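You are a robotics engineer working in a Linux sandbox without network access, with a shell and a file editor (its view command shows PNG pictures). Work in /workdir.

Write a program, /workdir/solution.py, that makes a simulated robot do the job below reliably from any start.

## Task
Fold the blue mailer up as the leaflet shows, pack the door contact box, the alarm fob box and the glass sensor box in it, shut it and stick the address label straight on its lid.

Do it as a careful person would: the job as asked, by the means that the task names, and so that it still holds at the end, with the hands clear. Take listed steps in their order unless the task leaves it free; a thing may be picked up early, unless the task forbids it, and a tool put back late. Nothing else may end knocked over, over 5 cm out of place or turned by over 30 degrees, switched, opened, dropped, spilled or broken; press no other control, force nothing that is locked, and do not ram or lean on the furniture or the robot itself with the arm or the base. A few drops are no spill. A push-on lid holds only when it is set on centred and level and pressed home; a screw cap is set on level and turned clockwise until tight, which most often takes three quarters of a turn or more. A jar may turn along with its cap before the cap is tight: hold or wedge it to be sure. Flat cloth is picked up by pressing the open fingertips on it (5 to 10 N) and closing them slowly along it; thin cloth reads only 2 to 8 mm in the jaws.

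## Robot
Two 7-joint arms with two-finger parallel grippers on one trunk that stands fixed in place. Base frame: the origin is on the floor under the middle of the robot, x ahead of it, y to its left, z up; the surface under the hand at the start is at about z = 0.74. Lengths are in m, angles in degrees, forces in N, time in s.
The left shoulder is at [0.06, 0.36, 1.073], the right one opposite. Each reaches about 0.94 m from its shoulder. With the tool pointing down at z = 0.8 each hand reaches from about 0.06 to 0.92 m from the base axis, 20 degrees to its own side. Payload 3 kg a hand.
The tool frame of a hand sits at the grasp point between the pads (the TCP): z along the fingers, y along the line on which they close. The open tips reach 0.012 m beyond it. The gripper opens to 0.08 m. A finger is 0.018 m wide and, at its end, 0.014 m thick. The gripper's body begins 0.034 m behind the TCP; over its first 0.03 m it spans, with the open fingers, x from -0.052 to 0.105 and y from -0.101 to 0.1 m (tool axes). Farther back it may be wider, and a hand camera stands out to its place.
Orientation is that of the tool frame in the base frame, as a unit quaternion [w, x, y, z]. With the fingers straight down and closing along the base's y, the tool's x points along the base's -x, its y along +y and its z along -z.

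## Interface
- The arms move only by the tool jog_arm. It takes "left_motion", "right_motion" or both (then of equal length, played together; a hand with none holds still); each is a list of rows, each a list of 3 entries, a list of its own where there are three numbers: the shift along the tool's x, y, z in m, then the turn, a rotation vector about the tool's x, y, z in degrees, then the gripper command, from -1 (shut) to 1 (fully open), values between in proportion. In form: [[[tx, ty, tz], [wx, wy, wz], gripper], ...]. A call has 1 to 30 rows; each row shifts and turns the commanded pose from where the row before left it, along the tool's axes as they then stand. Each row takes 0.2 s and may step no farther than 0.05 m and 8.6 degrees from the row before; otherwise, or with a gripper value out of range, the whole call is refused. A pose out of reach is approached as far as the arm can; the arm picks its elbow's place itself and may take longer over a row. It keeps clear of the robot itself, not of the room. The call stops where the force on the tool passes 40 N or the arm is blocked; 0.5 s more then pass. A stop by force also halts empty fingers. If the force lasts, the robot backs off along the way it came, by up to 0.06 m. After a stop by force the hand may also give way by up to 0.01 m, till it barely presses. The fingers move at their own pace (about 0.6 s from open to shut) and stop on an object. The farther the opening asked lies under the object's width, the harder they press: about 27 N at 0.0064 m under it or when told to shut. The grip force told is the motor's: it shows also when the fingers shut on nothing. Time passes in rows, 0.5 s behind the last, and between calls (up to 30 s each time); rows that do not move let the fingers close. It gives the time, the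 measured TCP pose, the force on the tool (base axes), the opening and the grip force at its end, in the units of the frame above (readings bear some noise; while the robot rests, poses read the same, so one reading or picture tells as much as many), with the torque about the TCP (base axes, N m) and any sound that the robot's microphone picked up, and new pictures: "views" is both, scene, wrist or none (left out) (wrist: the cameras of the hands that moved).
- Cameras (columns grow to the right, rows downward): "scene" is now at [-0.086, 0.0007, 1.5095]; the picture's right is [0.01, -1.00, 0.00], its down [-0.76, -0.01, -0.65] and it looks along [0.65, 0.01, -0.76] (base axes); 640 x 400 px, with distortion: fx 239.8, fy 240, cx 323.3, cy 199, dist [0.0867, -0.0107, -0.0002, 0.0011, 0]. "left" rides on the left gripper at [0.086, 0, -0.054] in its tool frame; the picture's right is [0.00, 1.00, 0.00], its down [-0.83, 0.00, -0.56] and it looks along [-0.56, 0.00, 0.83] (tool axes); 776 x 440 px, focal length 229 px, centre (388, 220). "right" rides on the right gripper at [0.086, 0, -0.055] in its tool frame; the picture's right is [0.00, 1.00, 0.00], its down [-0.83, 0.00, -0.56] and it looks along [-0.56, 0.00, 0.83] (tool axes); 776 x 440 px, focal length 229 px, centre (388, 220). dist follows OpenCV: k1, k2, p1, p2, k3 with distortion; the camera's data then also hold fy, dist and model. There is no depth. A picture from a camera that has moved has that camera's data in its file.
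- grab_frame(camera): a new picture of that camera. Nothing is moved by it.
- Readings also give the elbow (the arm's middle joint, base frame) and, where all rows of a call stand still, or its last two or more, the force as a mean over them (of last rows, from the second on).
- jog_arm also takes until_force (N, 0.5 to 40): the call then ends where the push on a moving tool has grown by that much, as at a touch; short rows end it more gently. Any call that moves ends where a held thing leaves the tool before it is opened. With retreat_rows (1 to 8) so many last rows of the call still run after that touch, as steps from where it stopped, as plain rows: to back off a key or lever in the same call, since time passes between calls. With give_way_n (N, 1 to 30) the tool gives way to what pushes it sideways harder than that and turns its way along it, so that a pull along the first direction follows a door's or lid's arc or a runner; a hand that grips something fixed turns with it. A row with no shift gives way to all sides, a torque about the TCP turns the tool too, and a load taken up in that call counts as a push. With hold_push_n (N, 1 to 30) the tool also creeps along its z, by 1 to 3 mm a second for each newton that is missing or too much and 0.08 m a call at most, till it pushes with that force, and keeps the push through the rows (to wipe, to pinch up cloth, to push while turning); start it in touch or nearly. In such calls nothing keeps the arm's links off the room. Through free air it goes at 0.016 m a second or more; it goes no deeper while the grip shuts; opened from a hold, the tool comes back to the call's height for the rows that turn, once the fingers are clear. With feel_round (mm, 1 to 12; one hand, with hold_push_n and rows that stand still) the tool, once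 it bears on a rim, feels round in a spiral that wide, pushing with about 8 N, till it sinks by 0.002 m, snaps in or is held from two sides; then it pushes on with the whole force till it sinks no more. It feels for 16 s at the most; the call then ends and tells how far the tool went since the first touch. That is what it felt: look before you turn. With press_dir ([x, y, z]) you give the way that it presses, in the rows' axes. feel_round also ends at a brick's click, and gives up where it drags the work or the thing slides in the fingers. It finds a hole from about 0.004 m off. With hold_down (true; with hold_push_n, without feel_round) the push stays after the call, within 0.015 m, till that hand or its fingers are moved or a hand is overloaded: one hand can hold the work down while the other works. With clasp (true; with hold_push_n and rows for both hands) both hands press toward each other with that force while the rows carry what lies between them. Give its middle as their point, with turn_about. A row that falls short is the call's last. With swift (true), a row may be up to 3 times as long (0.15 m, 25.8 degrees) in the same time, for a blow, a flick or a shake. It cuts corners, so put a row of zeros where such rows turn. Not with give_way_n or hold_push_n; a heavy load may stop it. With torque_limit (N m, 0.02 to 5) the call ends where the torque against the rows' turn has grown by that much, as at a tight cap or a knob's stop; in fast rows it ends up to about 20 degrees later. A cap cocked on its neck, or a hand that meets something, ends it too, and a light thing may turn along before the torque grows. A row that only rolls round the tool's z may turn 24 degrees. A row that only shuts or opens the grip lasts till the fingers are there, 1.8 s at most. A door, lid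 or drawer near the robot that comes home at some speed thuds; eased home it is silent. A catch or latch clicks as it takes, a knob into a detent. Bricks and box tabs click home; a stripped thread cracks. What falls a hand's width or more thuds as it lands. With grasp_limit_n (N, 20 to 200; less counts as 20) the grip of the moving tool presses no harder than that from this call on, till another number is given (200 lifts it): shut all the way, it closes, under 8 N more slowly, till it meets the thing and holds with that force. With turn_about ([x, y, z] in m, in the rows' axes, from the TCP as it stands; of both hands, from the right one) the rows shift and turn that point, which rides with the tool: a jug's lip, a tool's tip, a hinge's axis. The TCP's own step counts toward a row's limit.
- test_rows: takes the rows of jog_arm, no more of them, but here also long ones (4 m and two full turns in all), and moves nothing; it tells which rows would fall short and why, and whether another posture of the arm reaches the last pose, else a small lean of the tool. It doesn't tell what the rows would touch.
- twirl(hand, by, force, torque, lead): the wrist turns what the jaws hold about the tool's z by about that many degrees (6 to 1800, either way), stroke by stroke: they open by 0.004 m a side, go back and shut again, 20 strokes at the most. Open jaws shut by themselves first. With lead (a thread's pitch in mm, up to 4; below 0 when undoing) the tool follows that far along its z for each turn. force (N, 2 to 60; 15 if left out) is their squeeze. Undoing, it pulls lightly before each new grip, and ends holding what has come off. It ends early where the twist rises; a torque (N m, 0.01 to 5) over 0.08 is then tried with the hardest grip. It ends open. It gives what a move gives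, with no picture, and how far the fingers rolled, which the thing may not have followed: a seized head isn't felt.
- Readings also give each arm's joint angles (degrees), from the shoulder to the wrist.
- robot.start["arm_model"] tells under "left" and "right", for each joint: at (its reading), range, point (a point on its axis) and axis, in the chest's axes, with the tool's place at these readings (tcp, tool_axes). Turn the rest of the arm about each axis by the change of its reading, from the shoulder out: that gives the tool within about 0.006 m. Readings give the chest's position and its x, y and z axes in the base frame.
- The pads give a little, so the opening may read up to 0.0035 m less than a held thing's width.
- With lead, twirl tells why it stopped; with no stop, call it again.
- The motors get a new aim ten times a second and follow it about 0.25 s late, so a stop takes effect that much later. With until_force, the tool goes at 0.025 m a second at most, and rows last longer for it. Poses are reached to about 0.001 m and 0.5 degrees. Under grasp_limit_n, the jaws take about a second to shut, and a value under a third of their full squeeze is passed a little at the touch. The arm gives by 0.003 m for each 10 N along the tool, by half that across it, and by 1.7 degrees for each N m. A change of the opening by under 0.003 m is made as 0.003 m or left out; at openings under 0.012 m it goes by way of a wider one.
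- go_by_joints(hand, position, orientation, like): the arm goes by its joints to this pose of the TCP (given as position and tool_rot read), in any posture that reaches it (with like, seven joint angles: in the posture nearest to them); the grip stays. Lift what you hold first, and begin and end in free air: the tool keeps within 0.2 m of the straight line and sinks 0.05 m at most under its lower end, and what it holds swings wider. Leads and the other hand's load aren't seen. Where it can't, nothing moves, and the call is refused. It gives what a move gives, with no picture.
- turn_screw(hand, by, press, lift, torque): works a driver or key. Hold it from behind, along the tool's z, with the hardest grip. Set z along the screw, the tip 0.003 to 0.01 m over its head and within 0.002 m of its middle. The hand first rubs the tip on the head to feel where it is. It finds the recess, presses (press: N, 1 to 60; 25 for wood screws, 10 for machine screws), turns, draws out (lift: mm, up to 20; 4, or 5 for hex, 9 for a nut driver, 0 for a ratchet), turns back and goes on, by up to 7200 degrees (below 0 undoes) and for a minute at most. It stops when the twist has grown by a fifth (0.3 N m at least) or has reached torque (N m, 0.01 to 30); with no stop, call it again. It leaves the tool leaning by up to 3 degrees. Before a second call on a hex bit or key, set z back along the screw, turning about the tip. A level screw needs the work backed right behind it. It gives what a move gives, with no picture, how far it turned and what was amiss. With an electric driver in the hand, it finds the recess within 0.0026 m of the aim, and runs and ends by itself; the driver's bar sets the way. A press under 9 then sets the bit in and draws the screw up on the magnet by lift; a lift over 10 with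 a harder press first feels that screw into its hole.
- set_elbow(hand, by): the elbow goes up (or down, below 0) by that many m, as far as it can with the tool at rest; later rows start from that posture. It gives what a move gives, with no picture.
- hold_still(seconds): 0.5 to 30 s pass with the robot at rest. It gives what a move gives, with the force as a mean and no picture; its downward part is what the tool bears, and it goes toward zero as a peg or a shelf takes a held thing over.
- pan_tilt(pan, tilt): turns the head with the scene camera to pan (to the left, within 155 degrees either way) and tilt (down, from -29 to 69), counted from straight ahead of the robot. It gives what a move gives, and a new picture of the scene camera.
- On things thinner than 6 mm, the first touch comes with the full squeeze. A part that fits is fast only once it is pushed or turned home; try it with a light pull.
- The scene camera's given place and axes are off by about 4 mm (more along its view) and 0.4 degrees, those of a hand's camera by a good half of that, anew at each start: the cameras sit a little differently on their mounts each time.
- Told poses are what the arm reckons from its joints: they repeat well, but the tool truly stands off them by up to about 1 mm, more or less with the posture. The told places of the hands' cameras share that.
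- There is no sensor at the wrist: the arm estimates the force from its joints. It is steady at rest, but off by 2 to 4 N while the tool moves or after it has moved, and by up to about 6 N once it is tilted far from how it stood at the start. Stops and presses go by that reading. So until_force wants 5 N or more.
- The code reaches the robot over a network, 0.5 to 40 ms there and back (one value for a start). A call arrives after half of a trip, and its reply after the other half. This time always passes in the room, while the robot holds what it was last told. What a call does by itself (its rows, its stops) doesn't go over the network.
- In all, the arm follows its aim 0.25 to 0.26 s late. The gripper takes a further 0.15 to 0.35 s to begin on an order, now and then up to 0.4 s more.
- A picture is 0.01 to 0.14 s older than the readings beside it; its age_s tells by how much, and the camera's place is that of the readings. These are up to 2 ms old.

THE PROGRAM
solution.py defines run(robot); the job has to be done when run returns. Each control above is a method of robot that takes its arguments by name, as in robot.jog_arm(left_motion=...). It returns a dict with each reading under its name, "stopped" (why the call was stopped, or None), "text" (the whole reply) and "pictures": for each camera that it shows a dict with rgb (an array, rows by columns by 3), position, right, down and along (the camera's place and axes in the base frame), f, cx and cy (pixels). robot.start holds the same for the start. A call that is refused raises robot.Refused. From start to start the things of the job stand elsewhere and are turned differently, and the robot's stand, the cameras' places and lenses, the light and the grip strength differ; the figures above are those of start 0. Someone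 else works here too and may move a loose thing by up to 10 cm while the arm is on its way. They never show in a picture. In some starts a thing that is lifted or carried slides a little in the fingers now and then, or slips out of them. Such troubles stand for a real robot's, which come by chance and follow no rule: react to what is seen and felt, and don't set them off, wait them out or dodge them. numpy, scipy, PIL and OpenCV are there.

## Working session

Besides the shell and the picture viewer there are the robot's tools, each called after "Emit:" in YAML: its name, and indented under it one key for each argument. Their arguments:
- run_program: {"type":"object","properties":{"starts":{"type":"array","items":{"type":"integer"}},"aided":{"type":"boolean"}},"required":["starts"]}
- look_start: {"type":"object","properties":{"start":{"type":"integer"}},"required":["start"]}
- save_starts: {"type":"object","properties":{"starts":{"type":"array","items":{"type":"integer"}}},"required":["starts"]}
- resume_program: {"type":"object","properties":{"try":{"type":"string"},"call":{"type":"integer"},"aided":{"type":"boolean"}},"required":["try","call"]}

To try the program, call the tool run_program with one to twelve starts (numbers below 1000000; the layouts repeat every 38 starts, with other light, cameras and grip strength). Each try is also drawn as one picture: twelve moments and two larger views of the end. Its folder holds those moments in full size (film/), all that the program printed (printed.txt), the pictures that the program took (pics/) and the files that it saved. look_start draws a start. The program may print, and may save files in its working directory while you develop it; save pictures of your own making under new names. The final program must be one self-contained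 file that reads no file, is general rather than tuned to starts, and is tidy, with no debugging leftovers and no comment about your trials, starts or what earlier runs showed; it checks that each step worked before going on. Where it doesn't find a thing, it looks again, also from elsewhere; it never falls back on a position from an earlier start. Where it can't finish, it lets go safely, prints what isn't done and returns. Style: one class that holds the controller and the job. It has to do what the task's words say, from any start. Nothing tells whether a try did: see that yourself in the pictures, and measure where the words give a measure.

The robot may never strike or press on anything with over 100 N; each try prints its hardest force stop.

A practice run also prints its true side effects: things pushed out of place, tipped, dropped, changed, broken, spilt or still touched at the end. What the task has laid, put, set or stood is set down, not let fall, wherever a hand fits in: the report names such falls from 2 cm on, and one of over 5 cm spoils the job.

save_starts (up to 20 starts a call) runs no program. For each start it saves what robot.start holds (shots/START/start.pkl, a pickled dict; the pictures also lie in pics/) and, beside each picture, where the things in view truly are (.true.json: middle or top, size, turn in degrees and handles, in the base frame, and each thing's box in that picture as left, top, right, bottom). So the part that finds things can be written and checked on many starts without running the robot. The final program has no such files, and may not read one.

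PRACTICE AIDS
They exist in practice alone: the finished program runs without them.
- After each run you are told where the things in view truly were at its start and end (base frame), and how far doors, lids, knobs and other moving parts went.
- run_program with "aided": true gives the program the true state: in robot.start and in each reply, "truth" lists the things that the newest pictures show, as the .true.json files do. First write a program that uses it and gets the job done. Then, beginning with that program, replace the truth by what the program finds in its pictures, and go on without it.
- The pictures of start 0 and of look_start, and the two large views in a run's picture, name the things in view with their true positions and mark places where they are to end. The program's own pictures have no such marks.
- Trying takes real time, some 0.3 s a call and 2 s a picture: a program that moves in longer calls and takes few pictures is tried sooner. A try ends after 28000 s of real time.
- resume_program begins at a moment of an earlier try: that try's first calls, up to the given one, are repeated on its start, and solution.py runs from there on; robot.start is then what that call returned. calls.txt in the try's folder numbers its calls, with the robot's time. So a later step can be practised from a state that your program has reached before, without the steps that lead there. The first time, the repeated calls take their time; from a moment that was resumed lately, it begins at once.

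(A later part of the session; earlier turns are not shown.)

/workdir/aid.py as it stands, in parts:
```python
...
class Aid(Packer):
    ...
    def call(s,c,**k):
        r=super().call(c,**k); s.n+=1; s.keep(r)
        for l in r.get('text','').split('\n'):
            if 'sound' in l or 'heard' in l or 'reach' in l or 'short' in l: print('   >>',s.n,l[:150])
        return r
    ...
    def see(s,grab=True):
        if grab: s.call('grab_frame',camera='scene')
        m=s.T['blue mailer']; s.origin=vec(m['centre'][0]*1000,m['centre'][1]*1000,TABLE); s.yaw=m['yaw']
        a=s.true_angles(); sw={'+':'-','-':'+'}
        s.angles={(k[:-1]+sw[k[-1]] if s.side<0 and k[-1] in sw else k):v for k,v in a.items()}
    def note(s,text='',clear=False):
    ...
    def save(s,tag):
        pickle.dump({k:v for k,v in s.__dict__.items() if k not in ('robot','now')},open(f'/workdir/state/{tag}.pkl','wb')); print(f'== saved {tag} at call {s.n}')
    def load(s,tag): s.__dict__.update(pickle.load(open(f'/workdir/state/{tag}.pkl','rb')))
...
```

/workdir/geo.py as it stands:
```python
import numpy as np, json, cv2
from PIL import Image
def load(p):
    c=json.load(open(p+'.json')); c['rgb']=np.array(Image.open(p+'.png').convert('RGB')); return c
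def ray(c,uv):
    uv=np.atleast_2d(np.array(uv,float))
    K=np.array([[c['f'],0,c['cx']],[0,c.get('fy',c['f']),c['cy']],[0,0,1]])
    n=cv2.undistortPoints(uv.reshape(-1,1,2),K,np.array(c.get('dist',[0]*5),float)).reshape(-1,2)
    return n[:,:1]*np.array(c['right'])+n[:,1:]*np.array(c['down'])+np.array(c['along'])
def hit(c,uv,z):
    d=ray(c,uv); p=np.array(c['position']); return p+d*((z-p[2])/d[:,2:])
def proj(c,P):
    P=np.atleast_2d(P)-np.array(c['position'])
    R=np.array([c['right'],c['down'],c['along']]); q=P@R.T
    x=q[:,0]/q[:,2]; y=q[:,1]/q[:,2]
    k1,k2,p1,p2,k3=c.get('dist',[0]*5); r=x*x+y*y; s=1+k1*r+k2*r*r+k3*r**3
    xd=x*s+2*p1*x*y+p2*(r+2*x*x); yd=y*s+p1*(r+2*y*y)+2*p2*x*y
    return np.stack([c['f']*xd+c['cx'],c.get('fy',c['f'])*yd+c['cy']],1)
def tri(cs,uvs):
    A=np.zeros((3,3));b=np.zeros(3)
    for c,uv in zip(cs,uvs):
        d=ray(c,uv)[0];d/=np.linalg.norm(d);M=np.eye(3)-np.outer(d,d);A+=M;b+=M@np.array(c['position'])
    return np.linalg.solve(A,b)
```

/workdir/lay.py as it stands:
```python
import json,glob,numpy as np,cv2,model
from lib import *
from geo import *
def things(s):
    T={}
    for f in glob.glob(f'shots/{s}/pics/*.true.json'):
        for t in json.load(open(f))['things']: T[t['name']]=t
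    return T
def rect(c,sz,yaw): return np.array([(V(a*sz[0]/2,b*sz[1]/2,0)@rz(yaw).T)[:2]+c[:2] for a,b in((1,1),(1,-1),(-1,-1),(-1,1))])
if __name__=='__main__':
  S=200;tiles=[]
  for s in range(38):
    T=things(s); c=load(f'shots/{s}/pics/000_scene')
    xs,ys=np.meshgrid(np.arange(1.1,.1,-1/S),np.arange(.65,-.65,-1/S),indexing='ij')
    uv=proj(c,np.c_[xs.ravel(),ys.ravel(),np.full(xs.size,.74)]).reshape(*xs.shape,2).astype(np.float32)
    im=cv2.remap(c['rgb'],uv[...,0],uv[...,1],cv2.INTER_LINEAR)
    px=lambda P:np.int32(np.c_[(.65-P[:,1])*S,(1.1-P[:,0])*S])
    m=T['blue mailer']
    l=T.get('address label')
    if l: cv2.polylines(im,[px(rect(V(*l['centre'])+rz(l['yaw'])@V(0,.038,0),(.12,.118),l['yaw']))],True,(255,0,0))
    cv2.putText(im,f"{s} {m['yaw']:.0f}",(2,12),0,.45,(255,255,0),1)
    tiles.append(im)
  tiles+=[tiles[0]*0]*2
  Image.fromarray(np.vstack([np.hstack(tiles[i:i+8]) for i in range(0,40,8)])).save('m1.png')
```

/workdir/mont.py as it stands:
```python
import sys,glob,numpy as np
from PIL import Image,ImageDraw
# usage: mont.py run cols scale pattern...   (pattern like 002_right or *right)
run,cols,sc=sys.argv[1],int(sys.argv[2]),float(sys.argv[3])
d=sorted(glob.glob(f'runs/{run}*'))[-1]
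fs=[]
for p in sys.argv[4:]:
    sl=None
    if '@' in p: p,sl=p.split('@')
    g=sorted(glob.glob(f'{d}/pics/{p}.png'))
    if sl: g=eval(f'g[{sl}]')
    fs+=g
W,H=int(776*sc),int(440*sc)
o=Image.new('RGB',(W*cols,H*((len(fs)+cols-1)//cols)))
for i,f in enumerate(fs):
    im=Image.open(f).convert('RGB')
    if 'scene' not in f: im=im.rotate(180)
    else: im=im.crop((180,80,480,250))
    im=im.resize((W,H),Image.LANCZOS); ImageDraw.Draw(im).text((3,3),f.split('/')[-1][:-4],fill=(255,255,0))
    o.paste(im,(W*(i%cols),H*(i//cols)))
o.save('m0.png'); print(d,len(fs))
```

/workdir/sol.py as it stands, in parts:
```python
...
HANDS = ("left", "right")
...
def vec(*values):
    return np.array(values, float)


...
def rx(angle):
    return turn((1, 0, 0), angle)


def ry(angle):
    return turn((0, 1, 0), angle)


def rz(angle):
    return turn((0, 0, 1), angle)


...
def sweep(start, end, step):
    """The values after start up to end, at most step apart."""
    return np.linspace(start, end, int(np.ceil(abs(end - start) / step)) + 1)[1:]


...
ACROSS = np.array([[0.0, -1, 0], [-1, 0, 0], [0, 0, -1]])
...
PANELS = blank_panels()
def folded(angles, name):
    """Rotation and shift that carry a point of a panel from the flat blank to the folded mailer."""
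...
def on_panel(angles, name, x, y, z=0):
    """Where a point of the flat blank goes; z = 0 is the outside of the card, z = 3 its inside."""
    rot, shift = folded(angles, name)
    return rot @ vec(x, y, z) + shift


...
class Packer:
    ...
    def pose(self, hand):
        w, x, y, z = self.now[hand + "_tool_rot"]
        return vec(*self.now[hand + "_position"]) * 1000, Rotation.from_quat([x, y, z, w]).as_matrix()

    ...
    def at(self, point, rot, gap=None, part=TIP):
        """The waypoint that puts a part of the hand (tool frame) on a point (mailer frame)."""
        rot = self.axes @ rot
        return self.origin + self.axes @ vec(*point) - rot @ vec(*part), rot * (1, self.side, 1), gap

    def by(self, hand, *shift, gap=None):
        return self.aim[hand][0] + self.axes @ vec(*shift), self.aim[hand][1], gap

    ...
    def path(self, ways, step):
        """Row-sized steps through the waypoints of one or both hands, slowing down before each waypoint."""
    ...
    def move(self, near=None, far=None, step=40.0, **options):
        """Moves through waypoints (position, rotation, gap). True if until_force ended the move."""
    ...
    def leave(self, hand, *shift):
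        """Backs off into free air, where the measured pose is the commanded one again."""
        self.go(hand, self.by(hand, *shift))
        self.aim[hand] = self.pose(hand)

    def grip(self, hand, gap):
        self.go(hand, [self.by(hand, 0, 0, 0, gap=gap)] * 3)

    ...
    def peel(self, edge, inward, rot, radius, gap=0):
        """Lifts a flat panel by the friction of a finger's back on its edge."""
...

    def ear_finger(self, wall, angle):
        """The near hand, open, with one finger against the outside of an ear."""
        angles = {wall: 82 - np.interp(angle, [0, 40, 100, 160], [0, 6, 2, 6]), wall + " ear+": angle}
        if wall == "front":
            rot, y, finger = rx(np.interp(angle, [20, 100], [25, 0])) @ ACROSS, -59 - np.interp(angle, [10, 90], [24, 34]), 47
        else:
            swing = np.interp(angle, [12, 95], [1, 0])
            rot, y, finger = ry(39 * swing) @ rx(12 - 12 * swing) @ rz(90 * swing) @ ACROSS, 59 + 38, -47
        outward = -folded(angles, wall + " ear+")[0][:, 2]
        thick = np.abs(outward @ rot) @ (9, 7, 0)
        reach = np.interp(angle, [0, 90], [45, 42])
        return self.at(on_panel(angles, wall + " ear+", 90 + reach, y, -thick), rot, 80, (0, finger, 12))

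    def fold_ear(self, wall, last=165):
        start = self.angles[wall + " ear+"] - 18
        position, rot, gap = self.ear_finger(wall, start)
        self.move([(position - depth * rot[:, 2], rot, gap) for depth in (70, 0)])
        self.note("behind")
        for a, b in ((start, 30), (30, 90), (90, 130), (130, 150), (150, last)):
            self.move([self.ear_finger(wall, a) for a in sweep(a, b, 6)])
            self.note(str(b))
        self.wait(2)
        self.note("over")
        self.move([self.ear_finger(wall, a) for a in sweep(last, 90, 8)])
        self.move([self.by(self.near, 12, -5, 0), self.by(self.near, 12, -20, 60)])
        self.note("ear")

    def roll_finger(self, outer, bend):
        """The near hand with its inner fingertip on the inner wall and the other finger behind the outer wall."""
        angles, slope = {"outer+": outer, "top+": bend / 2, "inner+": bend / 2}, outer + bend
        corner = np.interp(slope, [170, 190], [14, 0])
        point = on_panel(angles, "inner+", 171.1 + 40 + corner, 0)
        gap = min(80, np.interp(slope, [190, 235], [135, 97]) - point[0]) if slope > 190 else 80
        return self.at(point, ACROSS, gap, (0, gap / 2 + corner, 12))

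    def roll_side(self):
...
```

Emit:
resume_program:
  try: "029_start37"
  call: 61
  aided: true

```text
start 37: the program ran to its end; ended at 206 s after 19 calls; force stops 1, the hardest at 42 N; side effects: post box right inner is still touched; post box left front ear is still touched; picture: runs/035_start37/film.png
truly, at the start (base frame, m): blue mailer middle [0.575, -0.014, 0.741], turned -118.0 degrees; door contact box middle [0.558, 0.391, 0.753], turned 24.0 degrees; blue mailer inside top [0.578, -0.016, 0.743], turned -118.0 degrees; alarm fob box middle [0.522, 0.46, 0.752], turned 27.0 degrees; glass sensor box middle [0.487, 0.53, 0.753], turned 30.0 degrees; address label middle [0.544, -0.32, 0.815], turned -125.0 degrees; yellow pick tray middle [0.522, 0.46, 0.746], turned 27.0 degrees; blue mailer right outer wall middle [0.514, -0.128, 0.741], turned to -0.0 degrees (shut 90.0, open 0.0); blue mailer right wall top middle [0.496, -0.162, 0.741], turned to 0.0 degrees (shut 90.0, open 0.0); blue mailer right front ear middle [0.438, -0.073, 0.741], turned to -0.0 degrees (shut 90.0, open 0.0); blue mailer right inner wall middle [0.478, -0.196, 0.741], turned to 0.0 degrees (shut 90.0, open 0.0); blue mailer right back ear middle [0.602, -0.161, 0.741], turned to 0.0 degrees (shut 90.0, open 0.0); blue mailer front wall middle [0.492, 0.03, 0.741], turned to 0.0 degrees (shut 90.0, open 0.0); blue mailer back wall middle [0.658, -0.059, 0.741], turned to -0.0 degrees (shut 90.0, open 0.0); blue mailer right lid wing middle [0.689, -0.198, 0.741], turned to 0.0 degrees (shut 90.0, open 0.0); blue mailer left front ear middle [0.547, 0.132, 0.741], turned to -0.0 degrees (shut 90.0, open 0.0)
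truly, at the end (base frame, m): blue mailer middle [0.513, -0.002, 0.742], turned -94.0 degrees; door contact box middle [0.558, 0.391, 0.753], turned 24.0 degrees; blue mailer inside top [0.517, -0.003, 0.744], turned -94.0 degrees; alarm fob box middle [0.522, 0.46, 0.752], turned 27.0 degrees; glass sensor box middle [0.487, 0.53, 0.753], turned 30.0 degrees; address label middle [0.544, -0.32, 0.815], turned -125.0 degrees; blue mailer right inner wall middle [0.498, -0.208, 0.741], turned to 0.1 degrees (shut 90.0, open 0.0); blue mailer right wall top middle [0.501, -0.17, 0.742], turned to -0.1 degrees (shut 90.0, open 0.0); blue mailer left front ear middle [0.476, 0.112, 0.778], turned to 33.3 degrees (shut 90.0, open 0.0); blue mailer right outer wall middle [0.504, -0.131, 0.742], turned to 0.6 degrees (shut 90.0, open 0.0); blue mailer left wall top middle [0.526, 0.165, 0.742], turned to 1.4 degrees (shut 90.0, open 0.0); blue mailer left outer wall middle [0.523, 0.126, 0.742], turned to -2.2 degrees (shut 90.0, open 0.0); blue mailer left inner wall middle [0.528, 0.203, 0.742], turned to 1.2 degrees (shut 90.0, open 0.0); blue mailer right front ear middle [0.439, -0.113, 0.775], turned to -12.2 degrees (shut 90.0, open 0.0); blue mailer right back ear middle [0.576, -0.123, 0.774], turned to -14.8 degrees (shut 90.0, open 0.0); blue mailer left back ear middle [0.558, 0.085, 0.781], turned to 89.0 degrees (shut 90.0, open 0.0)
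truly, parts that move: blue mailer right outer wall turns from 90 (shut) to 0 (open) degrees: -0 at the start, -0.5 to 6.8 on the way, 0.6 at the end; blue mailer right wall top turns from 90 (shut) to 0 (open) degrees: 0 at the start, -0.2 to 0.4 on the way, -0.1 at the end; blue mailer right front ear turns from 90 (shut) to 0 (open) degrees: -0 at the start, -12.2 to -0 on the way, -12.2 at the end; blue mailer right inner wall turns from 90 (shut) to 0 (open) degrees: 0 at the start, 0 to 0.5 on the way, 0.1 at the end; blue mailer right back ear turns from 90 (shut) to 0 (open) degrees: 0 at the start, -14.8 to 0 on the way, -14.8 at the end; blue mailer front wall turns from 90 (shut) to 0 (open) degrees: 0 at the start, 0 to 85.3 on the way, 85.3 at the end; blue mailer back wall turns from 90 (shut) to 0 (open) degrees: -0 at the start, -0 to 85.5 on the way, 67.9 at the end; blue mailer right lid wing turns from 90 (shut) to 0 (open) degrees: 0 at the start, 0 to 0.2 on the way, 0.2 at the end
behind c66 [F86? B82? L-17? Rf-12 Rb-15? Lf-12 Lb-15 Lw-4] M[0 0 2]+0/0 l[121.7 49.5 33.8] f[1 1 -1] w78 r[-223.2 -5.7 4.8] f[-1 -6 22] w50
30 c67 [F86? B82? L-17? Rf-12 Rb-15? Lf-12 Lb20 Lw-4] M[0 0 2]+0/0 l[118.8 10.3 47.1] f[3 3 -4] w78
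90 c68 [F85 B86 L-18 Rf-12? Rb-15? Lf-12 Lb90 Lw-4] M[0 0 3]+0/1 l[52.5 20 46.9] f[2 0 1] w78
130 c69 [F85 B79 L-18 Rf-12 Rb-15? Lf-12? Lb131 Lw-4] M[0 0 2]+0/0 l[25.9 28.1 46.3] f[2 -1 0] w78
150 c70 [F85 B72 L-18 Rf-12 Rb-15 Lf-12? Lb147 Lw-4?] M[0 0 2]+0/0 l[13 37.1 44.6] f[1 -1 0] w78
165 c71 [F85 B68 L-18 Rf-12 Rb-15 Lf-12? Lb158 Lw-4] M[0 0 2]+0/0 l[5.9 47 43.2] f[1 -1 2] w78
over c72 [F85 B68 L-18 Rf-12 Rb-15 Lf-12? Lb158 Lw-4] M[0 0 2]+0/0 l[5.8 47 43.4] f[0 -1 2] w78
ear c74 [F85 B68 L-18? Rf-12 Rb-15? Lf-12 Lb89 Lw-4] M[0 0 2]+0/0 l[64 0.5 106.9] f[2 1 -1] w78
behind c75 [F85? B68? L-18? Rf-12 Rb-15 Lf-12 Lb89 Lw-4?] M[0 0 2]+0/0 l[169.3 -95.9 20.7] f[0 -2 2] w78 r[-223.2 -5.6 4.8] f[-1 -6 22] w50
30 c76 [F85? B68? L-18? Rf-12 Rb-14 Lf17 Lb89 Lw-4?] M[0 2 4]-1/1 l[181.8 -54 30.5] f[0 -2 0] w78 r[-223.1 -5.4 4.8] f[-1 -5 21] w50
90 c77 [F85? B68? L-18? Ro7 Rf-12 Rb-13 Lo-20 Lt5 Li4 Lf56 Lb89 Lw-4?] M[-6 10 13]-2/7 l[152.2 -23.5 45.4] f[25 -3 7] w77 r[-226.4 -4.7 4.9] f[-8 -1 21] w50
TROUBLE stopped in row 7 (left hand): the force on the tool passed its limit at 42 N (the readings are from after the stop); the commanded pose is now the measured one [49, 8, 366, 200]
at c78 [F85? B68? L-18? Rf-12 Rb-15 Lo-2 Lf35 Lb89 Lw-4?] M[-34 27 2]-6/1 l[135.5 -20.9 47.2] f[1 -1 0] w80 r[-231.8 -4.1 5.1] f[0 0 0] w51
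   ~ l.tip-/Lf -1, l.fin-/Lf -2, r.tip+/tab 3, r.tip+/Ri -1, r.tip-/tab 3, r.tip-/Ri -1 l[30,17,-2,148,12,14,20] r[39,27,-16,140,-9,19,-55]
```

```bash
cd /workdir; cat > solution.py <<'E'
import sys; sys.path.insert(0,'/workdir')
from aid import *
@main
def run(b):
    b.load('back'); b.aim={h:b.pose(h) for h in HANDS}; b.gap['left']=80; b.n=75
    last=-30
    for a in (-10,0,10,20,30,40,50,60):
        b.move([b.ear_finger('front',x) for x in sweep(last,a,5)]); last=a
        b.call('grab_frame',camera='left'); b.note(str(a))
E
```

```text
(no output)
```

Emit:
resume_program:
  try: "035_start37"
  call: 75
  aided: true

```text
start 37: the program ran to its end; ended at 206 s after 16 calls; force stops 0; side effects: post box left front ear is still touched; post box right inner is still touched; post box front is still touched; picture: runs/036_start37/film.png
truly, at the start (base frame, m): blue mailer middle [0.575, -0.014, 0.741], turned -118.0 degrees; door contact box middle [0.558, 0.391, 0.753], turned 24.0 degrees; blue mailer inside top [0.578, -0.016, 0.743], turned -118.0 degrees; alarm fob box middle [0.522, 0.46, 0.752], turned 27.0 degrees; glass sensor box middle [0.487, 0.53, 0.753], turned 30.0 degrees; address label middle [0.544, -0.32, 0.815], turned -125.0 degrees; yellow pick tray middle [0.522, 0.46, 0.746], turned 27.0 degrees; blue mailer right outer wall middle [0.514, -0.128, 0.741], turned to -0.0 degrees (shut 90.0, open 0.0); blue mailer right wall top middle [0.496, -0.162, 0.741], turned to 0.0 degrees (shut 90.0, open 0.0); blue mailer right front ear middle [0.438, -0.073, 0.741], turned to -0.0 degrees (shut 90.0, open 0.0); blue mailer right inner wall middle [0.478, -0.196, 0.741], turned to 0.0 degrees (shut 90.0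, open 0.0); blue mailer right back ear middle [0.602, -0.161, 0.741], turned to 0.0 degrees (shut 90.0, open 0.0); blue mailer front wall middle [0.492, 0.03, 0.741], turned to 0.0 degrees (shut 90.0, open 0.0); blue mailer back wall middle [0.658, -0.059, 0.741], turned to -0.0 degrees (shut 90.0, open 0.0); blue mailer right lid wing middle [0.689, -0.198, 0.741], turned to 0.0 degrees (shut 90.0, open 0.0); blue mailer left front ear middle [0.547, 0.132, 0.741], turned to -0.0 degrees (shut 90.0, open 0.0)
truly, at the end (base frame, m): blue mailer middle [0.488, 0.03, 0.748], turned -89.0 degrees; door contact box middle [0.558, 0.391, 0.753], turned 24.0 degrees; blue mailer inside top [0.492, 0.03, 0.75], turned -89.0 degrees; alarm fob box middle [0.522, 0.46, 0.752], turned 27.0 degrees; glass sensor box middle [0.487, 0.53, 0.753], turned 30.0 degrees; address label middle [0.544, -0.32, 0.815], turned -125.0 degrees; blue mailer right inner wall middle [0.493, -0.176, 0.741], turned to 0.9 degrees (shut 90.0, open 0.0); blue mailer right wall top middle [0.492, -0.138, 0.742], turned to 0.9 degrees (shut 90.0, open 0.0); blue mailer left wall top middle [0.484, 0.198, 0.752], turned to 0.0 degrees (shut 90.0, open 0.0); blue mailer left front ear middle [0.449, 0.136, 0.786], turned to 45.5 degrees (shut 90.0, open 0.0); blue mailer left inner wall middle [0.483, 0.236, 0.752], turned to 0.0 degrees (shut 90.0, open 0.0); blue mailer left outer wall middle [0.485, 0.159, 0.753], turned to -3.4 degrees (shut 90.0, open 0.0); blue mailer right outer wall middle [0.491, -0.099, 0.743], turned to 1.1 degrees (shut 90.0, open 0.0); blue mailer right front ear middle [0.43, -0.089, 0.777], turned to -12.2 degrees (shut 90.0, open 0.0); blue mailer left back ear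 middle [0.533, 0.119, 0.794], turned to 89.1 degrees (shut 90.0, open 0.0); blue mailer right back ear middle [0.568, -0.085, 0.772], turned to -13.2 degrees (shut 90.0, open 0.0)
truly, parts that move: blue mailer right outer wall turns from 90 (shut) to 0 (open) degrees: -0 at the start, -0.5 to 1.1 on the way, 1.1 at the end; blue mailer right wall top turns from 90 (shut) to 0 (open) degrees: 0 at the start, -0.2 to 0.9 on the way, 0.9 at the end; blue mailer right front ear turns from 90 (shut) to 0 (open) degrees: -0 at the start, -12.2 to -0 on the way, -12.2 at the end; blue mailer right inner wall turns from 90 (shut) to 0 (open) degrees: 0 at the start, 0 to 0.9 on the way, 0.9 at the end; blue mailer right back ear turns from 90 (shut) to 0 (open) degrees: 0 at the start, -14.7 to 0 on the way, -13.2 at the end; blue mailer front wall turns from 90 (shut) to 0 (open) degrees: 0 at the start, 0 to 85.3 on the way, 85.3 at the end; blue mailer back wall turns from 90 (shut) to 0 (open) degrees: -0 at the start, -0 to 85.5 on the way, 67.9 at the end; blue mailer right lid wing turns from 90 (shut) to 0 (open) degrees: 0 at the start, 0 to 0.2 on the way, 0.2 at the end
-10 c77 [F86? B82? L-17? Rf-12 Rb-15 Lf-12 Lb89 Lw-4?] M[0 0 2]+0/0 l[179.7 -81.2 22.3] f[-1 -1 1] w78 r[-223.2 -5.6 4.8] f[-1 -5 21] w50
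0 c79 [F86? B82? L-17? Rf-12 Rb-15 Lf-2 Lb89 Lw-4?] M[0 0 2]+0/0 l[181.8 -72.4 23.9] f[0 -1 -1] w78
10 c81 [F86? B82? L-17? Rf-12 Rb-15 Lf5 Lb89 Lw-4?] M[0 1 2]+0/0 l[182.1 -66.4 24.1] f[0 -2 0] w78
20 c83 [F86? B82? L-17? Rf-12 Rb-14 Lf12 Lb89 Lw-4?] M[0 1 2]+0/0 l[183 -60.1 26.6] f[0 -3 0] w78 r[-223.1 -5.5 4.8] f[-1 -5 21] w50
30 c85 [F86? B82? L-17? Rf-12 Rb-14 Lf18 Lb89 Lw-4?] M[0 2 4]-1/1 l[181.8 -53.9 29.3] f[2 -2 0] w80 r[-223.1 -5.4 4.8] f[-1 -5 21] w50
40 c87 [F86? B82? L-17? Rf-12 Rb-14 Lf28 Lb89 Lw-4?] M[0 2 5]-1/1 l[179 -47.8 32.9] f[3 -4 -1] w80
50 c89 [F86? B82? L-17? Rf-12 Rb-13 Lf34 Lb89 Lw-4?] M[0 3 7]-1/2 l[176 -41 35.4] f[3 -4 0] w80 r[-223.2 -5.2 4.8] f[-1 -5 21] w50
60 c91 [F86? B82? L-17? Rf-12 Rb-13 Lo-3 Lf45 Lb89 Lw-4?] M[0 3 8]-1/3 l[169.8 -35.8 38.4] f[5 -4 0] w80
```

```bash
cd /workdir; python mont.py 036 2 0.9 '*left@1::2'; tail -5 runs/036*/printed.txt | cut -c1-50
```

```text
runs/036_start37 4
20 c83 [F86? B82? L-17? Rf-12 Rb-14 Lf12 Lb89 Lw-4
30 c85 [F86? B82? L-17? Rf-12 Rb-14 Lf18 Lb89 Lw-4
40 c87 [F86? B82? L-17? Rf-12 Rb-14 Lf28 Lb89 Lw-4
50 c89 [F86? B82? L-17? Rf-12 Rb-13 Lf34 Lb89 Lw-4
60 c91 [F86? B82? L-17? Rf-12 Rb-13 Lo-3 Lf45 Lb89
```

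View /workdir/m0.png

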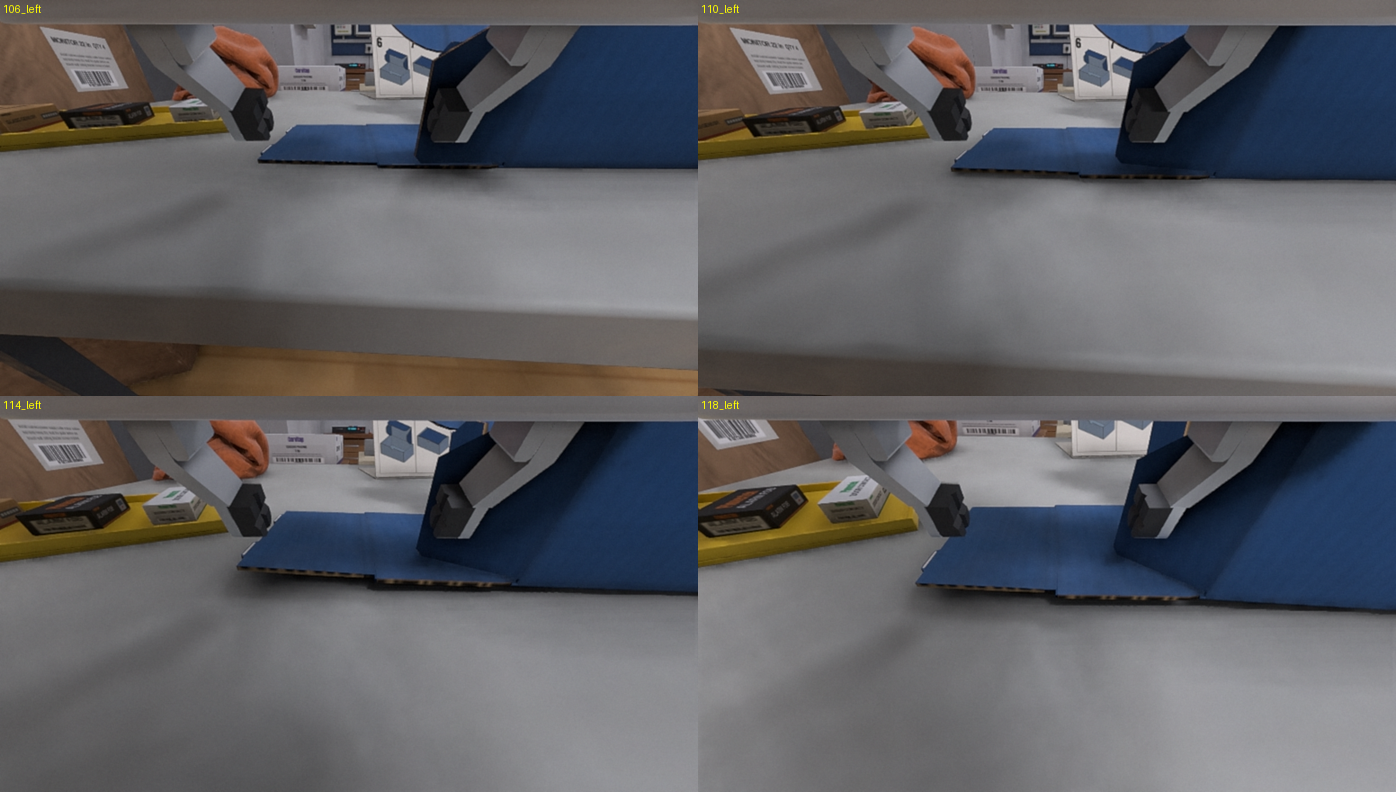

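```bash
cd /workdir; python - <<'E'
s=open('sol.py').read()
a=s.index("    def ear_finger("); b=s.index("    def fold_ear(")
s=s[:a]+'''    def ear_finger(self, wall, angle):
        """The near hand with one finger against the outside of an ear."""
        if wall == "front":
            rot = ry(np.interp(angle, [75, 130], [22, 0])) @ ACROSS
            y, gap, tip, half = -59 - np.interp(angle, [75, 130], [14, 30]), 0, (0, 0, 12), (9, 14, 0)
            upright = np.interp(angle, [60, 100, 160], [92, 86, 76])
        else:
            swing = np.interp(angle, [12, 95], [1, 0])
            rot = ry(39 * swing) @ rx(12 - 12 * swing) @ rz(90 * swing) @ ACROSS
            y, gap, tip, half = 59 + 38, 80, (0, -47, 12), (9, 7, 0)
            upright = np.interp(angle, [100, 160], [82, 68])
        angles = {wall: upright, wall + " ear+": angle}
        outward = -folded(angles, wall + " ear+")[0][:, 2]
        reach = np.interp(angle, [0, 90], [46, 42])
        return self.at(on_panel(angles, wall + " ear+", 90 + reach, y, -np.abs(outward @ rot) @ half), rot, gap, tip)

'''+s[b:]
s=s.replace("for a, b in ((start, 30), (30, 90), (90, 130), (130, 150), (150, last)):","for a, b in ((start, 30), (30, 60), (60, 90), (90, 130), (130, last)):")
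open('sol.py','w').write(s)
E
cat > solution.py <<'E'
import sys; sys.path.insert(0,'/workdir')
from aid import *
@main
def run(b):
    b.load('back'); b.aim['left']=b.pose('left'); b.gap['left']=80; b.n=74; b.see(); b.angles['front ear+']=-18
    b.fold_ear('front'); b.move(b.at((280,0,100),ACROSS,80)); b.see(); b.note('end',True); b.save('ears1')
    b.roll_side(); b.see(); b.note('end',True); b.save('side1')
E
```

```text
(no output)
```

Emit:
resume_program:
  try: "035_start37"
  call: 74
  aided: true

```text
start 37: the program ran to its end; ended at 225 s after 15 calls; force stops 1, the hardest at 40 N; side effects: post box right inner is still touched; picture: runs/037_start37/film.png
truly, at the start (base frame, m): blue mailer middle [0.575, -0.014, 0.741], turned -118.0 degrees; door contact box middle [0.558, 0.391, 0.753], turned 24.0 degrees; blue mailer inside top [0.578, -0.016, 0.743], turned -118.0 degrees; alarm fob box middle [0.522, 0.46, 0.752], turned 27.0 degrees; glass sensor box middle [0.487, 0.53, 0.753], turned 30.0 degrees; address label middle [0.544, -0.32, 0.815], turned -125.0 degrees; yellow pick tray middle [0.522, 0.46, 0.746], turned 27.0 degrees; blue mailer right outer wall middle [0.514, -0.128, 0.741], turned to -0.0 degrees (shut 90.0, open 0.0); blue mailer right wall top middle [0.496, -0.162, 0.741], turned to 0.0 degrees (shut 90.0, open 0.0); blue mailer right front ear middle [0.438, -0.073, 0.741], turned to -0.0 degrees (shut 90.0, open 0.0); blue mailer right inner wall middle [0.478, -0.196, 0.741], turned to 0.0 degrees (shut 90.0, open 0.0); blue mailer right back ear middle [0.602, -0.161, 0.741], turned to 0.0 degrees (shut 90.0, open 0.0); blue mailer front wall middle [0.492, 0.03, 0.741], turned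 to 0.0 degrees (shut 90.0, open 0.0); blue mailer back wall middle [0.658, -0.059, 0.741], turned to -0.0 degrees (shut 90.0, open 0.0); blue mailer right lid wing middle [0.689, -0.198, 0.741], turned to 0.0 degrees (shut 90.0, open 0.0); blue mailer left front ear middle [0.547, 0.132, 0.741], turned to -0.0 degrees (shut 90.0, open 0.0)
truly, at the end (base frame, m): blue mailer middle [0.492, 0.03, 0.742], turned -90.0 degrees; door contact box middle [0.558, 0.391, 0.753], turned 24.0 degrees; blue mailer inside top [0.496, 0.03, 0.743], turned -90.0 degrees; alarm fob box middle [0.522, 0.46, 0.752], turned 27.0 degrees; glass sensor box middle [0.487, 0.53, 0.753], turned 30.0 degrees; address label middle [0.544, -0.32, 0.815], turned -125.0 degrees; blue mailer right inner wall middle [0.493, -0.176, 0.741], turned to 0.1 degrees (shut 90.0, open 0.0); blue mailer right wall top middle [0.493, -0.138, 0.742], turned to -0.1 degrees (shut 90.0, open 0.0); blue mailer right outer wall middle [0.493, -0.099, 0.742], turned to 0.0 degrees (shut 90.0, open 0.0); blue mailer left inner wall middle [0.491, 0.236, 0.742], turned to 0.1 degrees (shut 90.0, open 0.0); blue mailer right front ear middle [0.418, -0.086, 0.772], turned to -12.2 degrees (shut 90.0, open 0.0); blue mailer right back ear middle [0.57, -0.085, 0.771], turned to -12.6 degrees (shut 90.0, open 0.0); blue mailer left wall top middle [0.491, 0.198, 0.742], turned to 0.3 degrees (shut 90.0, open 0.0); yellow pick tray middle [0.522, 0.46, 0.746], turned 27.0 degrees; blue mailer left outer wall middle [0.491, 0.159, 0.742], turned to 0.1 degrees (shut 90.0, open 0.0); label feeder middle [0.575, -0.342, 0.777], turned -125.0 degrees
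truly, parts that move: blue mailer right outer wall turns from 90 (shut) to 0 (open) degrees: -0 at the start, -0.5 to 0.8 on the way, 0 at the end; blue mailer right wall top turns from 90 (shut) to 0 (open) degrees: 0 at the start, -0.2 to 0.3 on the way, -0.1 at the end; blue mailer right front ear turns from 90 (shut) to 0 (open) degrees: -0 at the start, -12.2 to -0 on the way, -12.2 at the end; blue mailer right inner wall turns from 90 (shut) to 0 (open) degrees: 0 at the start, 0 to 0.3 on the way, 0.1 at the end; blue mailer right back ear turns from 90 (shut) to 0 (open) degrees: 0 at the start, -14.7 to 0 on the way, -12.6 at the end; blue mailer front wall turns from 90 (shut) to 0 (open) degrees: 0 at the start, 0 to 94.8 on the way, 71.8 at the end; blue mailer back wall turns from 90 (shut) to 0 (open) degrees: -0 at the start, -0 to 85.5 on the way, 68 at the end; blue mailer right lid wing turns from 90 (shut) to 0 (open) degrees: 0 at the start, 0 to 0.2 on the way, 0.2 at the end
behind c76 [F85 B68? L-17? Rf-12 Rb-15 Lf-12 Lb89 Lw-4?] M[0 0 2]+0/0 l[117.3 -99.3 17.1] f[1 -1 0] w0 r[-223.2 -5.6 4.8] f[-1 -6 22] w50
30 c77 [F95 B68? L-17? Rf-12 Rb-14 Lf21 Lb89 Lw-4?] M[0 3 2]-1/0 l[136.7 -50.5 15.1] f[-1 -3 -2] w0 r[-223 -5.2 4.8] f[0 -4 21] w50
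60 c78 [F93 B68? L-17? Rf-12 Rb-13 Lf50 Lb89 Lw-4?] M[0 7 2]-2/0 l[126.7 -30.2 14.7] f[2 -4 1] w0 r[-222.9 -4.6 4.8] f[0 -2 20] w50
90 c79 [F90 B68? L-17? Rf-12 Rb-13 Lf88 Lb89 Lw-4?] M[0 8 3]-2/1 l[105.9 -17.7 21.9] f[4 -1 -1] w0 r[-222.8 -4.5 4.8] f[1 -2 19] w50
130 c80 [F76 B68 L-17? Rf-12 Rb-13 Lf135 Lb89 Lw-4?] M[0 8 2]-2/0 l[77.3 -20.5 38.6] f[1 2 -1] w0
165 c81 [F72 B68 L-17? Rf-12 Rb-13 Lf170 Lb89 Lw-4?] M[0 7 2]-2/0 l[52.5 -42.9 36.9] f[1 2 0] w0 r[-222.9 -4.5 4.8] f[0 -2 20] w50
over c82 [F72 B68 L-17? Rf-12 Rb-13 Lf170 Lb89 Lw-4?] M[0 7 2]-2/0 l[52.6 -42.7 36.8] f[1 2 1] w0
ear c84 [F72 B68? L-17? Rf-12 Rb-13 Lf96 Lb89 Lw-4?] M[0 7 2]-2/0 l[117.6 -37.7 81.8] f[0 0 -2] w0
end c86 [F72? B68? L-17? Rf-12 Rb-13 Lf96? Lb89? Lw-4?] M[0 0 2]+0/0 l[280.8 -17.4 99.8] f[0 -2 0] w80 r[-222.8 -3.7 4.8] f[3 0 19] w50
   ~ r.tip+/tab 3, r.tip+/Ri 0, r.tip-/tab 3, r.tip-/Ri 0 l[71,10,-60,152,21,24,-6] r[40,27,-16,139,-9,20,-55]
== saved ears1 at call 86
TROUBLE stopped in row 11 (left hand): the force on the tool passed its limit at 40 N (the readings are from after the stop); the commanded pose is now the measured one [49, 7, 386, 242, 200]
at c87 [F72? B68? L-17? Rf-12 Rb-13 Lf96? Lb89? Lw-4?] M[0 0 2]+0/0 l[300.6 -1.4 12.2] f[1 0 0] w80 r[-223.2 -3.6 5.1] f[1 0 0] w50
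   ~ r.tip+/tab 3, r.tip+/Ri 0, r.tip-/tab 3, r.tip-/Ri 1 l[46,28,-32,144,52,19,-34] r[40,27,-16,139,-9,20,-55]
```

```bash
cd /workdir; cat > t4.py <<'E'
import numpy as np
from lay import things,rect
from sol import *
def edge_pts(P): return np.vstack([np.linspace(a,b,40) for a,b in zip(P,np.roll(P,-1,0))])
for s in range(38):
    T=things(s); m=T['blue mailer']; c=vec(*m['centre'])*1000
    B=np.vstack([np.c_[np.array(v[3]),np.zeros(len(v[3]))] for v in PANELS.values()])@rz(m['yaw']).T+c
    l=T.get('address label'); a=T.get('alarm fob box'); t=T.get('yellow pick tray')
    if not l or not a: print(s,'missing'); continue
    F=edge_pts(rect(vec(*l['centre'])+rz(l['yaw'])@vec(0,.038,0),(.12,.118),l['yaw']))*1000
    tr=t or a
    R=edge_pts(rect(vec(*tr['centre']),(.15,.25),tr['yaw']))*1000
    lo,hi=B[:,0].min()+90,B[:,0].max()-330
    o=[]
    for x0 in (440,470,500):
        f=F[abs(F[:,0]-x0)<62]; r=R[abs(R[:,0]-x0)<62]
        o.append('%d..%d=%d'%(f[:,1].max() if len(f) else -600,r[:,1].min() if len(r) else 600,(r[:,1].min() if len(r) else 600)-(f[:,1].max() if len(f) else -600)))
    print(s,'M%d,%d,%d'%(c[0],c[1],m['yaw']),'x %d-%d'%(lo,hi),*o,'F%d,%d'%tuple(F.mean(0)))
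E
python t4.py
```

```text
0 M537,-74,-111 x 466-518 -600..226=826 -600..209=809 -366..209=576 F620,-383
1 M513,-159,-61 x 434-485 -600..151=751 -600..145=745 -493..145=638 F622,-485
2 M543,88,-109 x 474-526 -600..449=1049 -212..439=652 -203..429=633 F586,-258
3 M533,107,-105 x 470-518 -600..496=1096 -600..418=1018 -302..364=667 F623,-308
4 M461,-162,-104 x 399-446 -600..213=813 -600..209=809 -455..206=662 F616,-477
5 M527,-77,-98 x 475-512 -600..228=828 -600..211=811 -600..194=794 F638,-416
6 M577,50,-96 x 529-561 -600..471=1071 -600..450=1050 -600..433=1033 F687,-254
7 M492,-126,-100 x 437-477 -431..206=638 -429..210=639 -426..213=640 F527,-489
8 M431,38,-111 x 360-412 -255..322=578 -242..323=565 -242..323=566 F502,-323
9 M524,-81,-115 x 449-501 -600..202=802 -600..202=802 -382..203=586 F637,-412
10 M490,-38,-74 x 425-474 -319..253=572 -319..247=567 -319..247=567 F512,-383
11 M558,-83,-122 x 475-525 -600..600=1200 -600..600=1200 -374..600=974 F618,-431
12 M468,-73,-90 x 429-448 -315..253=569 -315..253=569 -315..253=569 F430,-392
13 M466,-38,-96 x 418-450 -307..251=559 -307..243=550 -306..240=547 F520,-367
14 M558,-49,-60 x 478-528 -600..239=839 -600..239=839 -600..239=839 F630,-386
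15 M478,40,-108 x 411-461 -271..329=600 -264..329=593 -257..331=589 F527,-326
16 M478,41,-84 x 430-462 -264..400=664 -244..378=623 -225..356=581 F564,-294
17 M597,-140,-111 x 526-578 -600..275=875 -600..248=848 -600..217=817 F684,-485
18 M581,91,-79 x 524-566 -600..600=1200 -600..393=993 -600..390=990 F680,-310
19 M506,-48,-77 x 446-491 -327..298=625 -315..288=603 -304..277=582 F574,-363
20 M535,30,-110 x 465-517 -600..292=892 -287..292=580 -196..292=489 F598,-271
21 M370,-11,-80 x 315-355 -257..295=553 -257..305=563 -257..337=595 F499,-337
22 M437,-11,-77 x 377-422 -291..319=611 -291..317=608 -299..314=613 F452,-366
23 M476,-42,-86 x 431-459 -310..268=579 -303..260=564 -295..252=548 F527,-365
24 M391,45,-113 x 318-371 -210..348=559 -202..348=550 -198..348=547 F501,-272
25 M558,-27,-138 x 433-485 -600..170=770 -432..166=598 -432..163=595 F572,-502
26 M452,10,-133 x 338-393 -352..272=624 -339..261=601 -326..251=577 F549,-396
27 M484,-84,-67 x 411-464 -600..196=796 -600..196=796 -342..197=540 F627,-384
28 M503,-16,-70 x 433-485 -317..277=594 -304..272=576 -304..267=571 F501,-384
29 M574,39,-93 x 530-557 -600..449=1049 -600..316=916 -600..316=916 F648,-369
30 M519,-74,-72 x 452-502 -600..251=851 -600..236=836 -398..222=621 F621,-410
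31 M441,-110,-74 x 376-425 -436..167=603 -395..172=568 -395..184=580 F543,-478
32 M492,-68,-70 x 422-474 -353..354=707 -339..304=643 -324..255=579 F550,-396
33 M545,42,-57 x 459-510 -600..372=972 -600..365=965 -600..358=958 F654,-272
34 M561,46,-103 x 501-546 -600..417=1017 -600..377=977 -600..342=942 F688,-311
35 M556,-55,-72 x 489-539 -600..207=807 -405..207=612 -396..207=603 F577,-453
36 M499,-23,-72 x 432-482 -279..278=557 -279..275=554 -279..272=551 F490,-339
37 M575,-14,-118 x 497-548 -344..337=681 -301..314=616 -258..314=573 F575,-341
```

```bash
cd /workdir; python - <<'E'
s=open('sol.py').read()
a=s.index("    def roll_finger(")
s=s[:a]+'''    def upright(self, wall):
        """Stands a wall up again by pressing on the top edge of its ear."""
        def finger(angle, above=0):
            y = -126 if wall == "front" else 126
            return self.at(on_panel({wall: angle, wall + " ear+": 92}, wall + " ear+", 124, y, 1.5) + (0, 0, above),
                           rx(0 if wall == "front" else 15) @ ACROSS, 0)

        self.move([finger(68, 25), finger(68, 3)])
        self.move([finger(a, -1) for a in sweep(68, 92, 2)], until_force=6)
        self.note("upright")
        self.leave(self.near, 0, 0, 25)
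        self.note("off")

    def roll_finger(self, outer, bend):
        """The near hand with its inner fingertip on the inner wall and the other finger behind the outer wall."""
        angles, slope = {"outer+": outer, "top+": bend / 2, "inner+": bend / 2}, outer + bend
        corner = np.interp(slope, [170, 190], [14, 0])
        point = on_panel(angles, "inner+", 171.1 + 40 + corner, 0)
        gap = np.interp(slope, [100, 170], [0, 80])
        if slope > 190:
            gap = min(gap, np.interp(slope, [190, 235], [135, 97]) - point[0])
        return self.at(point, ACROSS, gap, (0, gap / 2 + corner, 12))

    def roll_side(self):
        self.peel((241, 0), (-1, 0), ACROSS, 75)
        self.aim[self.near] = self.pose(self.near)
        keys = [(15, 62), (30, 66), (50, 70), (80, 80), (90, 95), (90, 115), (90, 135), (90, 155), (90, 170), (90, 178)]
        self.move(self.roll_finger(*keys[0]), step=4)
        self.note(str(keys[0]))
        for a, b in zip(keys, keys[1:]):
            self.move([self.roll_finger(*k) for k in np.linspace(a, b, 7)[1:]])
            self.note(str(b))
        self.grip(self.near, 0)
        self.note("pinch")
        self.grip(self.near, 30)
        self.move(self.by(self.near, 0, 0, 70))
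        self.note("free")
'''
open('sol.py','w').write(s)
E
cat > solution.py <<'E'
import sys; sys.path.insert(0,'/workdir')
from aid import *
@main
def run(b):
    b.load('ears1'); b.upright('front'); b.upright('back'); b.move(b.at((260,0,100),ACROSS,0)); b.see(); b.note('up'); b.save('up1')
    b.roll_side(); b.see(); b.note('end',True); b.save('side1')
E
```

```text
(no output)
```

Emit:
resume_program:
  try: "037_start37"
  call: 86
  aided: true

```text
start 37: the program ran to its end; ended at 285 s after 27 calls; force stops 0; side effects: post box right inner is still touched; picture: runs/038_start37/film.png
truly, at the start (base frame, m): blue mailer middle [0.575, -0.014, 0.741], turned -118.0 degrees; door contact box middle [0.558, 0.391, 0.753], turned 24.0 degrees; blue mailer inside top [0.578, -0.016, 0.743], turned -118.0 degrees; alarm fob box middle [0.522, 0.46, 0.752], turned 27.0 degrees; glass sensor box middle [0.487, 0.53, 0.753], turned 30.0 degrees; address label middle [0.544, -0.32, 0.815], turned -125.0 degrees; yellow pick tray middle [0.522, 0.46, 0.746], turned 27.0 degrees; blue mailer right outer wall middle [0.514, -0.128, 0.741], turned to -0.0 degrees (shut 90.0, open 0.0); blue mailer right wall top middle [0.496, -0.162, 0.741], turned to 0.0 degrees (shut 90.0, open 0.0); blue mailer right front ear middle [0.438, -0.073, 0.741], turned to -0.0 degrees (shut 90.0, open 0.0); blue mailer right inner wall middle [0.478, -0.196, 0.741], turned to 0.0 degrees (shut 90.0, open 0.0); blue mailer right back ear middle [0.602, -0.161, 0.741], turned to 0.0 degrees (shut 90.0, open 0.0); blue mailer front wall middle [0.492, 0.03, 0.741], turned to 0.0 degrees (shut 90.0, open 0.0); blue mailer back wall middle [0.658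, -0.059, 0.741], turned to -0.0 degrees (shut 90.0, open 0.0); blue mailer right lid wing middle [0.689, -0.198, 0.741], turned to 0.0 degrees (shut 90.0, open 0.0); blue mailer left front ear middle [0.547, 0.132, 0.741], turned to -0.0 degrees (shut 90.0, open 0.0)
truly, at the end (base frame, m): blue mailer middle [0.492, 0.028, 0.742], turned -90.0 degrees; door contact box middle [0.558, 0.391, 0.753], turned 24.0 degrees; blue mailer inside top [0.496, 0.028, 0.743], turned -90.0 degrees; alarm fob box middle [0.522, 0.46, 0.752], turned 27.0 degrees; glass sensor box middle [0.487, 0.53, 0.753], turned 30.0 degrees; address label middle [0.544, -0.32, 0.815], turned -125.0 degrees; blue mailer right inner wall middle [0.493, -0.178, 0.741], turned to 0.2 degrees (shut 90.0, open 0.0); blue mailer right wall top middle [0.493, -0.139, 0.741], turned to -0.2 degrees (shut 90.0, open 0.0); blue mailer left back ear middle [0.529, 0.119, 0.78], turned to 89.1 degrees (shut 90.0, open 0.0); blue mailer left front ear middle [0.456, 0.118, 0.778], turned to 89.6 degrees (shut 90.0, open 0.0); blue mailer right outer wall middle [0.493, -0.101, 0.742], turned to 0.0 degrees (shut 90.0, open 0.0); blue mailer left lid wing middle [0.59, 0.138, 0.861], turned to -4.2 degrees (shut 90.0, open 0.0); blue mailer left outer wall middle [0.49, 0.157, 0.742], turned to 0.1 degrees (shut 90.0, open 0.0); blue mailer right front ear middle [0.425, -0.088, 0.775], turned to -12.1 degrees (shut 90.0, open 0.0); blue mailer right back ear middle [0.563, -0.087, 0.774], turned to -12.6 degrees (shut 90.0, open 0.0); blue mailer lid middle [0.589, 0.029, 0.862], turned to -18.4 degrees (shut 90.0, open 0.0)
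truly, parts that move: blue mailer right outer wall turns from 90 (shut) to 0 (open) degrees: -0 at the start, -0.5 to 0.3 on the way, 0 at the end; blue mailer right wall top turns from 90 (shut) to 0 (open) degrees: 0 at the start, -0.2 to 0.3 on the way, -0.2 at the end; blue mailer right front ear turns from 90 (shut) to 0 (open) degrees: -0 at the start, -12.2 to -0 on the way, -12.1 at the end; blue mailer right inner wall turns from 90 (shut) to 0 (open) degrees: 0 at the start, 0 to 0.3 on the way, 0.2 at the end; blue mailer right back ear turns from 90 (shut) to 0 (open) degrees: 0 at the start, -14.6 to 0 on the way, -12.6 at the end; blue mailer front wall turns from 90 (shut) to 0 (open) degrees: 0 at the start, 0 to 94.8 on the way, 85.7 at the end; blue mailer back wall turns from 90 (shut) to 0 (open) degrees: -0 at the start, -0 to 80.8 on the way, 80.4 at the end; blue mailer right lid wing turns from 90 (shut) to 0 (open) degrees: 0 at the start, 0 to 0.2 on the way, 0.2 at the end
? Rf-12 Rb-13 Lf94 Lb89 Lw-4?] M[0 0 2]+0/0 l[89.1 -22.5 92.1] f[2 0 -1] w0 r[-222.8 -3.6 4.8] f[2 0 18] w50
upright c91 [F86? B81 L-18? Rf-12 Rb-13? Lf94 Lb88 Lw-4] M[0 0 1]+0/0 l[88.8 22.5 67.1] f[1 -1 4] w0 r[-223 -3.6 4.8] f[2 0 19] w50
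off c92 [F86? B81 L-18 Rf-12 Rb-13? Lf94 Lb88 Lw-4] M[0 0 2]+0/0 l[89.3 22.6 91.1] f[0 -1 -1] w0
up c94 [F86? B81? L-18? Rf-12 Rb-13 Lf94? Lb88? Lw-4] M[0 0 2]+0/0 l[259.7 -0.7 99] f[-2 0 0] w0
== saved up1 at call 94
table c96 [F86? B81? L-18? Rf-12 Rb-13 Lf94? Lb88 Lw-4?] M[0 0 2]+0/0 l[259.3 -0.8 0.3] f[0 -1 0] w0
edge c97 [F86? B81? L-18? Rf-12 Rb-13 Lf94 Lb88 Lw-4?] M[0 0 2]+0/0 l[253.5 -0.5 0.7] f[2 0 0] w0 r[-223 -3.6 4.7] f[1 -1 22] w50
peel c99 [F86? B81? L-18? Rf-12 Rb-13 Lt14 Li45 Lf94 Lb88 Lw-4?] M[-2 0 2]+0/0 l[217.9 0.2 61.6] f[4 1 2] w0 r[-224.7 -3.8 4.6] f[-2 0 20] w50
(15, 62) c100 [F86? B81? L-18? Rf-12 Rb-13 Li24 Lf94 Lb88 Lw-4?] M[-2 0 2]+0/0 l[192.2 -0.8 76] f[0 -1 0] w0 r[-224.6 -3.8 4.6] f[-2 0 20] w50
(30, 66) c101 [F86? B81? L-18? Rf-12 Rb-13? Li24 Lf94 Lb88 Lw-4] M[-2 0 2]+0/0 l[165.8 -0 95.7] f[2 1 0] w0
(50, 70) c102 [F86? B81? L-18? Rf-12 Rb-13? Li24 Lf94 Lb88 Lw-4] M[-2 0 2]+0/0 l[137.1 -0.8 108.3] f[2 0 1] w23
(80, 80) c103 [F86? B81? L-18? Rf-12 Rb-13 Li24? Lf94 Lb88 Lw-4] M[-2 0 2]+0/0 l[98.3 -0.7 95.9] f[1 -1 0] w69
(90, 95) c104 [F86 B81 L-18? Rf-12? Rb-13? Li24? Lf94 Lb88 Lw-4] M[-2 0 2]+0/0 l[86.1 -0.7 73.3] f[1 0 1] w78
(90, 115) c105 [F86 B81 L-18? Rf-12? Rb-13? Li24? Lf94 Lb88 Lw-4] M[-2 0 2]+0/0 l[84.7 -0.6 58.6] f[1 0 2] w72
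(90, 135) c106 [F86 B81 L-18? Rf-12? Rb-13? Li24? Lf94 Lb88 Lw-4] M[-2 0 2]+0/0 l[79.5 -0.9 46.3] f[1 -1 1] w48
(90, 155) c107 [F86 B81 L-18? Rf-12 Rb-13? Li24? Lf94 Lb88 Lw-4?] M[-2 0 2]+0/0 l[80.7 -0.6 37.1] f[0 0 2] w28
(90, 170) c108 [F86 B81 L-18? Rf-12? Rb-13? Li24 Lf94 Lb88 Lw-4?] M[-2 0 2]+0/0 l[84.8 -1 32.7] f[-1 -1 1] w19
(90, 178) c109 [F86 B81 L-18? Rf-12? Rb-13? Li24 Lf94 Lb88 Lw-4?] M[-2 0 2]+0/0 l[88.3 -1.4 31.4] f[0 -1 1] w13
pinch c110 [F86 B81 L-18? Rf-12? Rb-13? Li24 Lf90 Lb90 Lw-4?] M[-2 0 2]+0/0 l[88.5 -0.9 31.6] f[1 0 1] w2
free c112 [F86? B80? L-18 Rf-12 Rb-13 Li24? Lf90 Lb89 Lw-4] M[-2 0 2]+0/0 l[88.2 -0.6 101.4] f[1 0 -1] w30 r[-224.5 -3.8 4.6] f[-2 -1 20] w50
end c113 [F86? B80? L-18 Rf-12 Rb-13 Li24? Lf90 Lb89 Lw-4] M[0 0 2]+0/0 l[90.2 -0.6 101.4] f[1 0 -1] w30 r[-222.5 -3.8 4.6] f[-2 -1 20] w50
   ~ r.tip+/tab 3, r.tip+/Ri -0, r.tip-/tab 3, r.tip-/Ri 0 l[77,20,-45,137,28,32,9] r[40,27,-16,139,-9,20,-55]
== saved side1 at call 113
```

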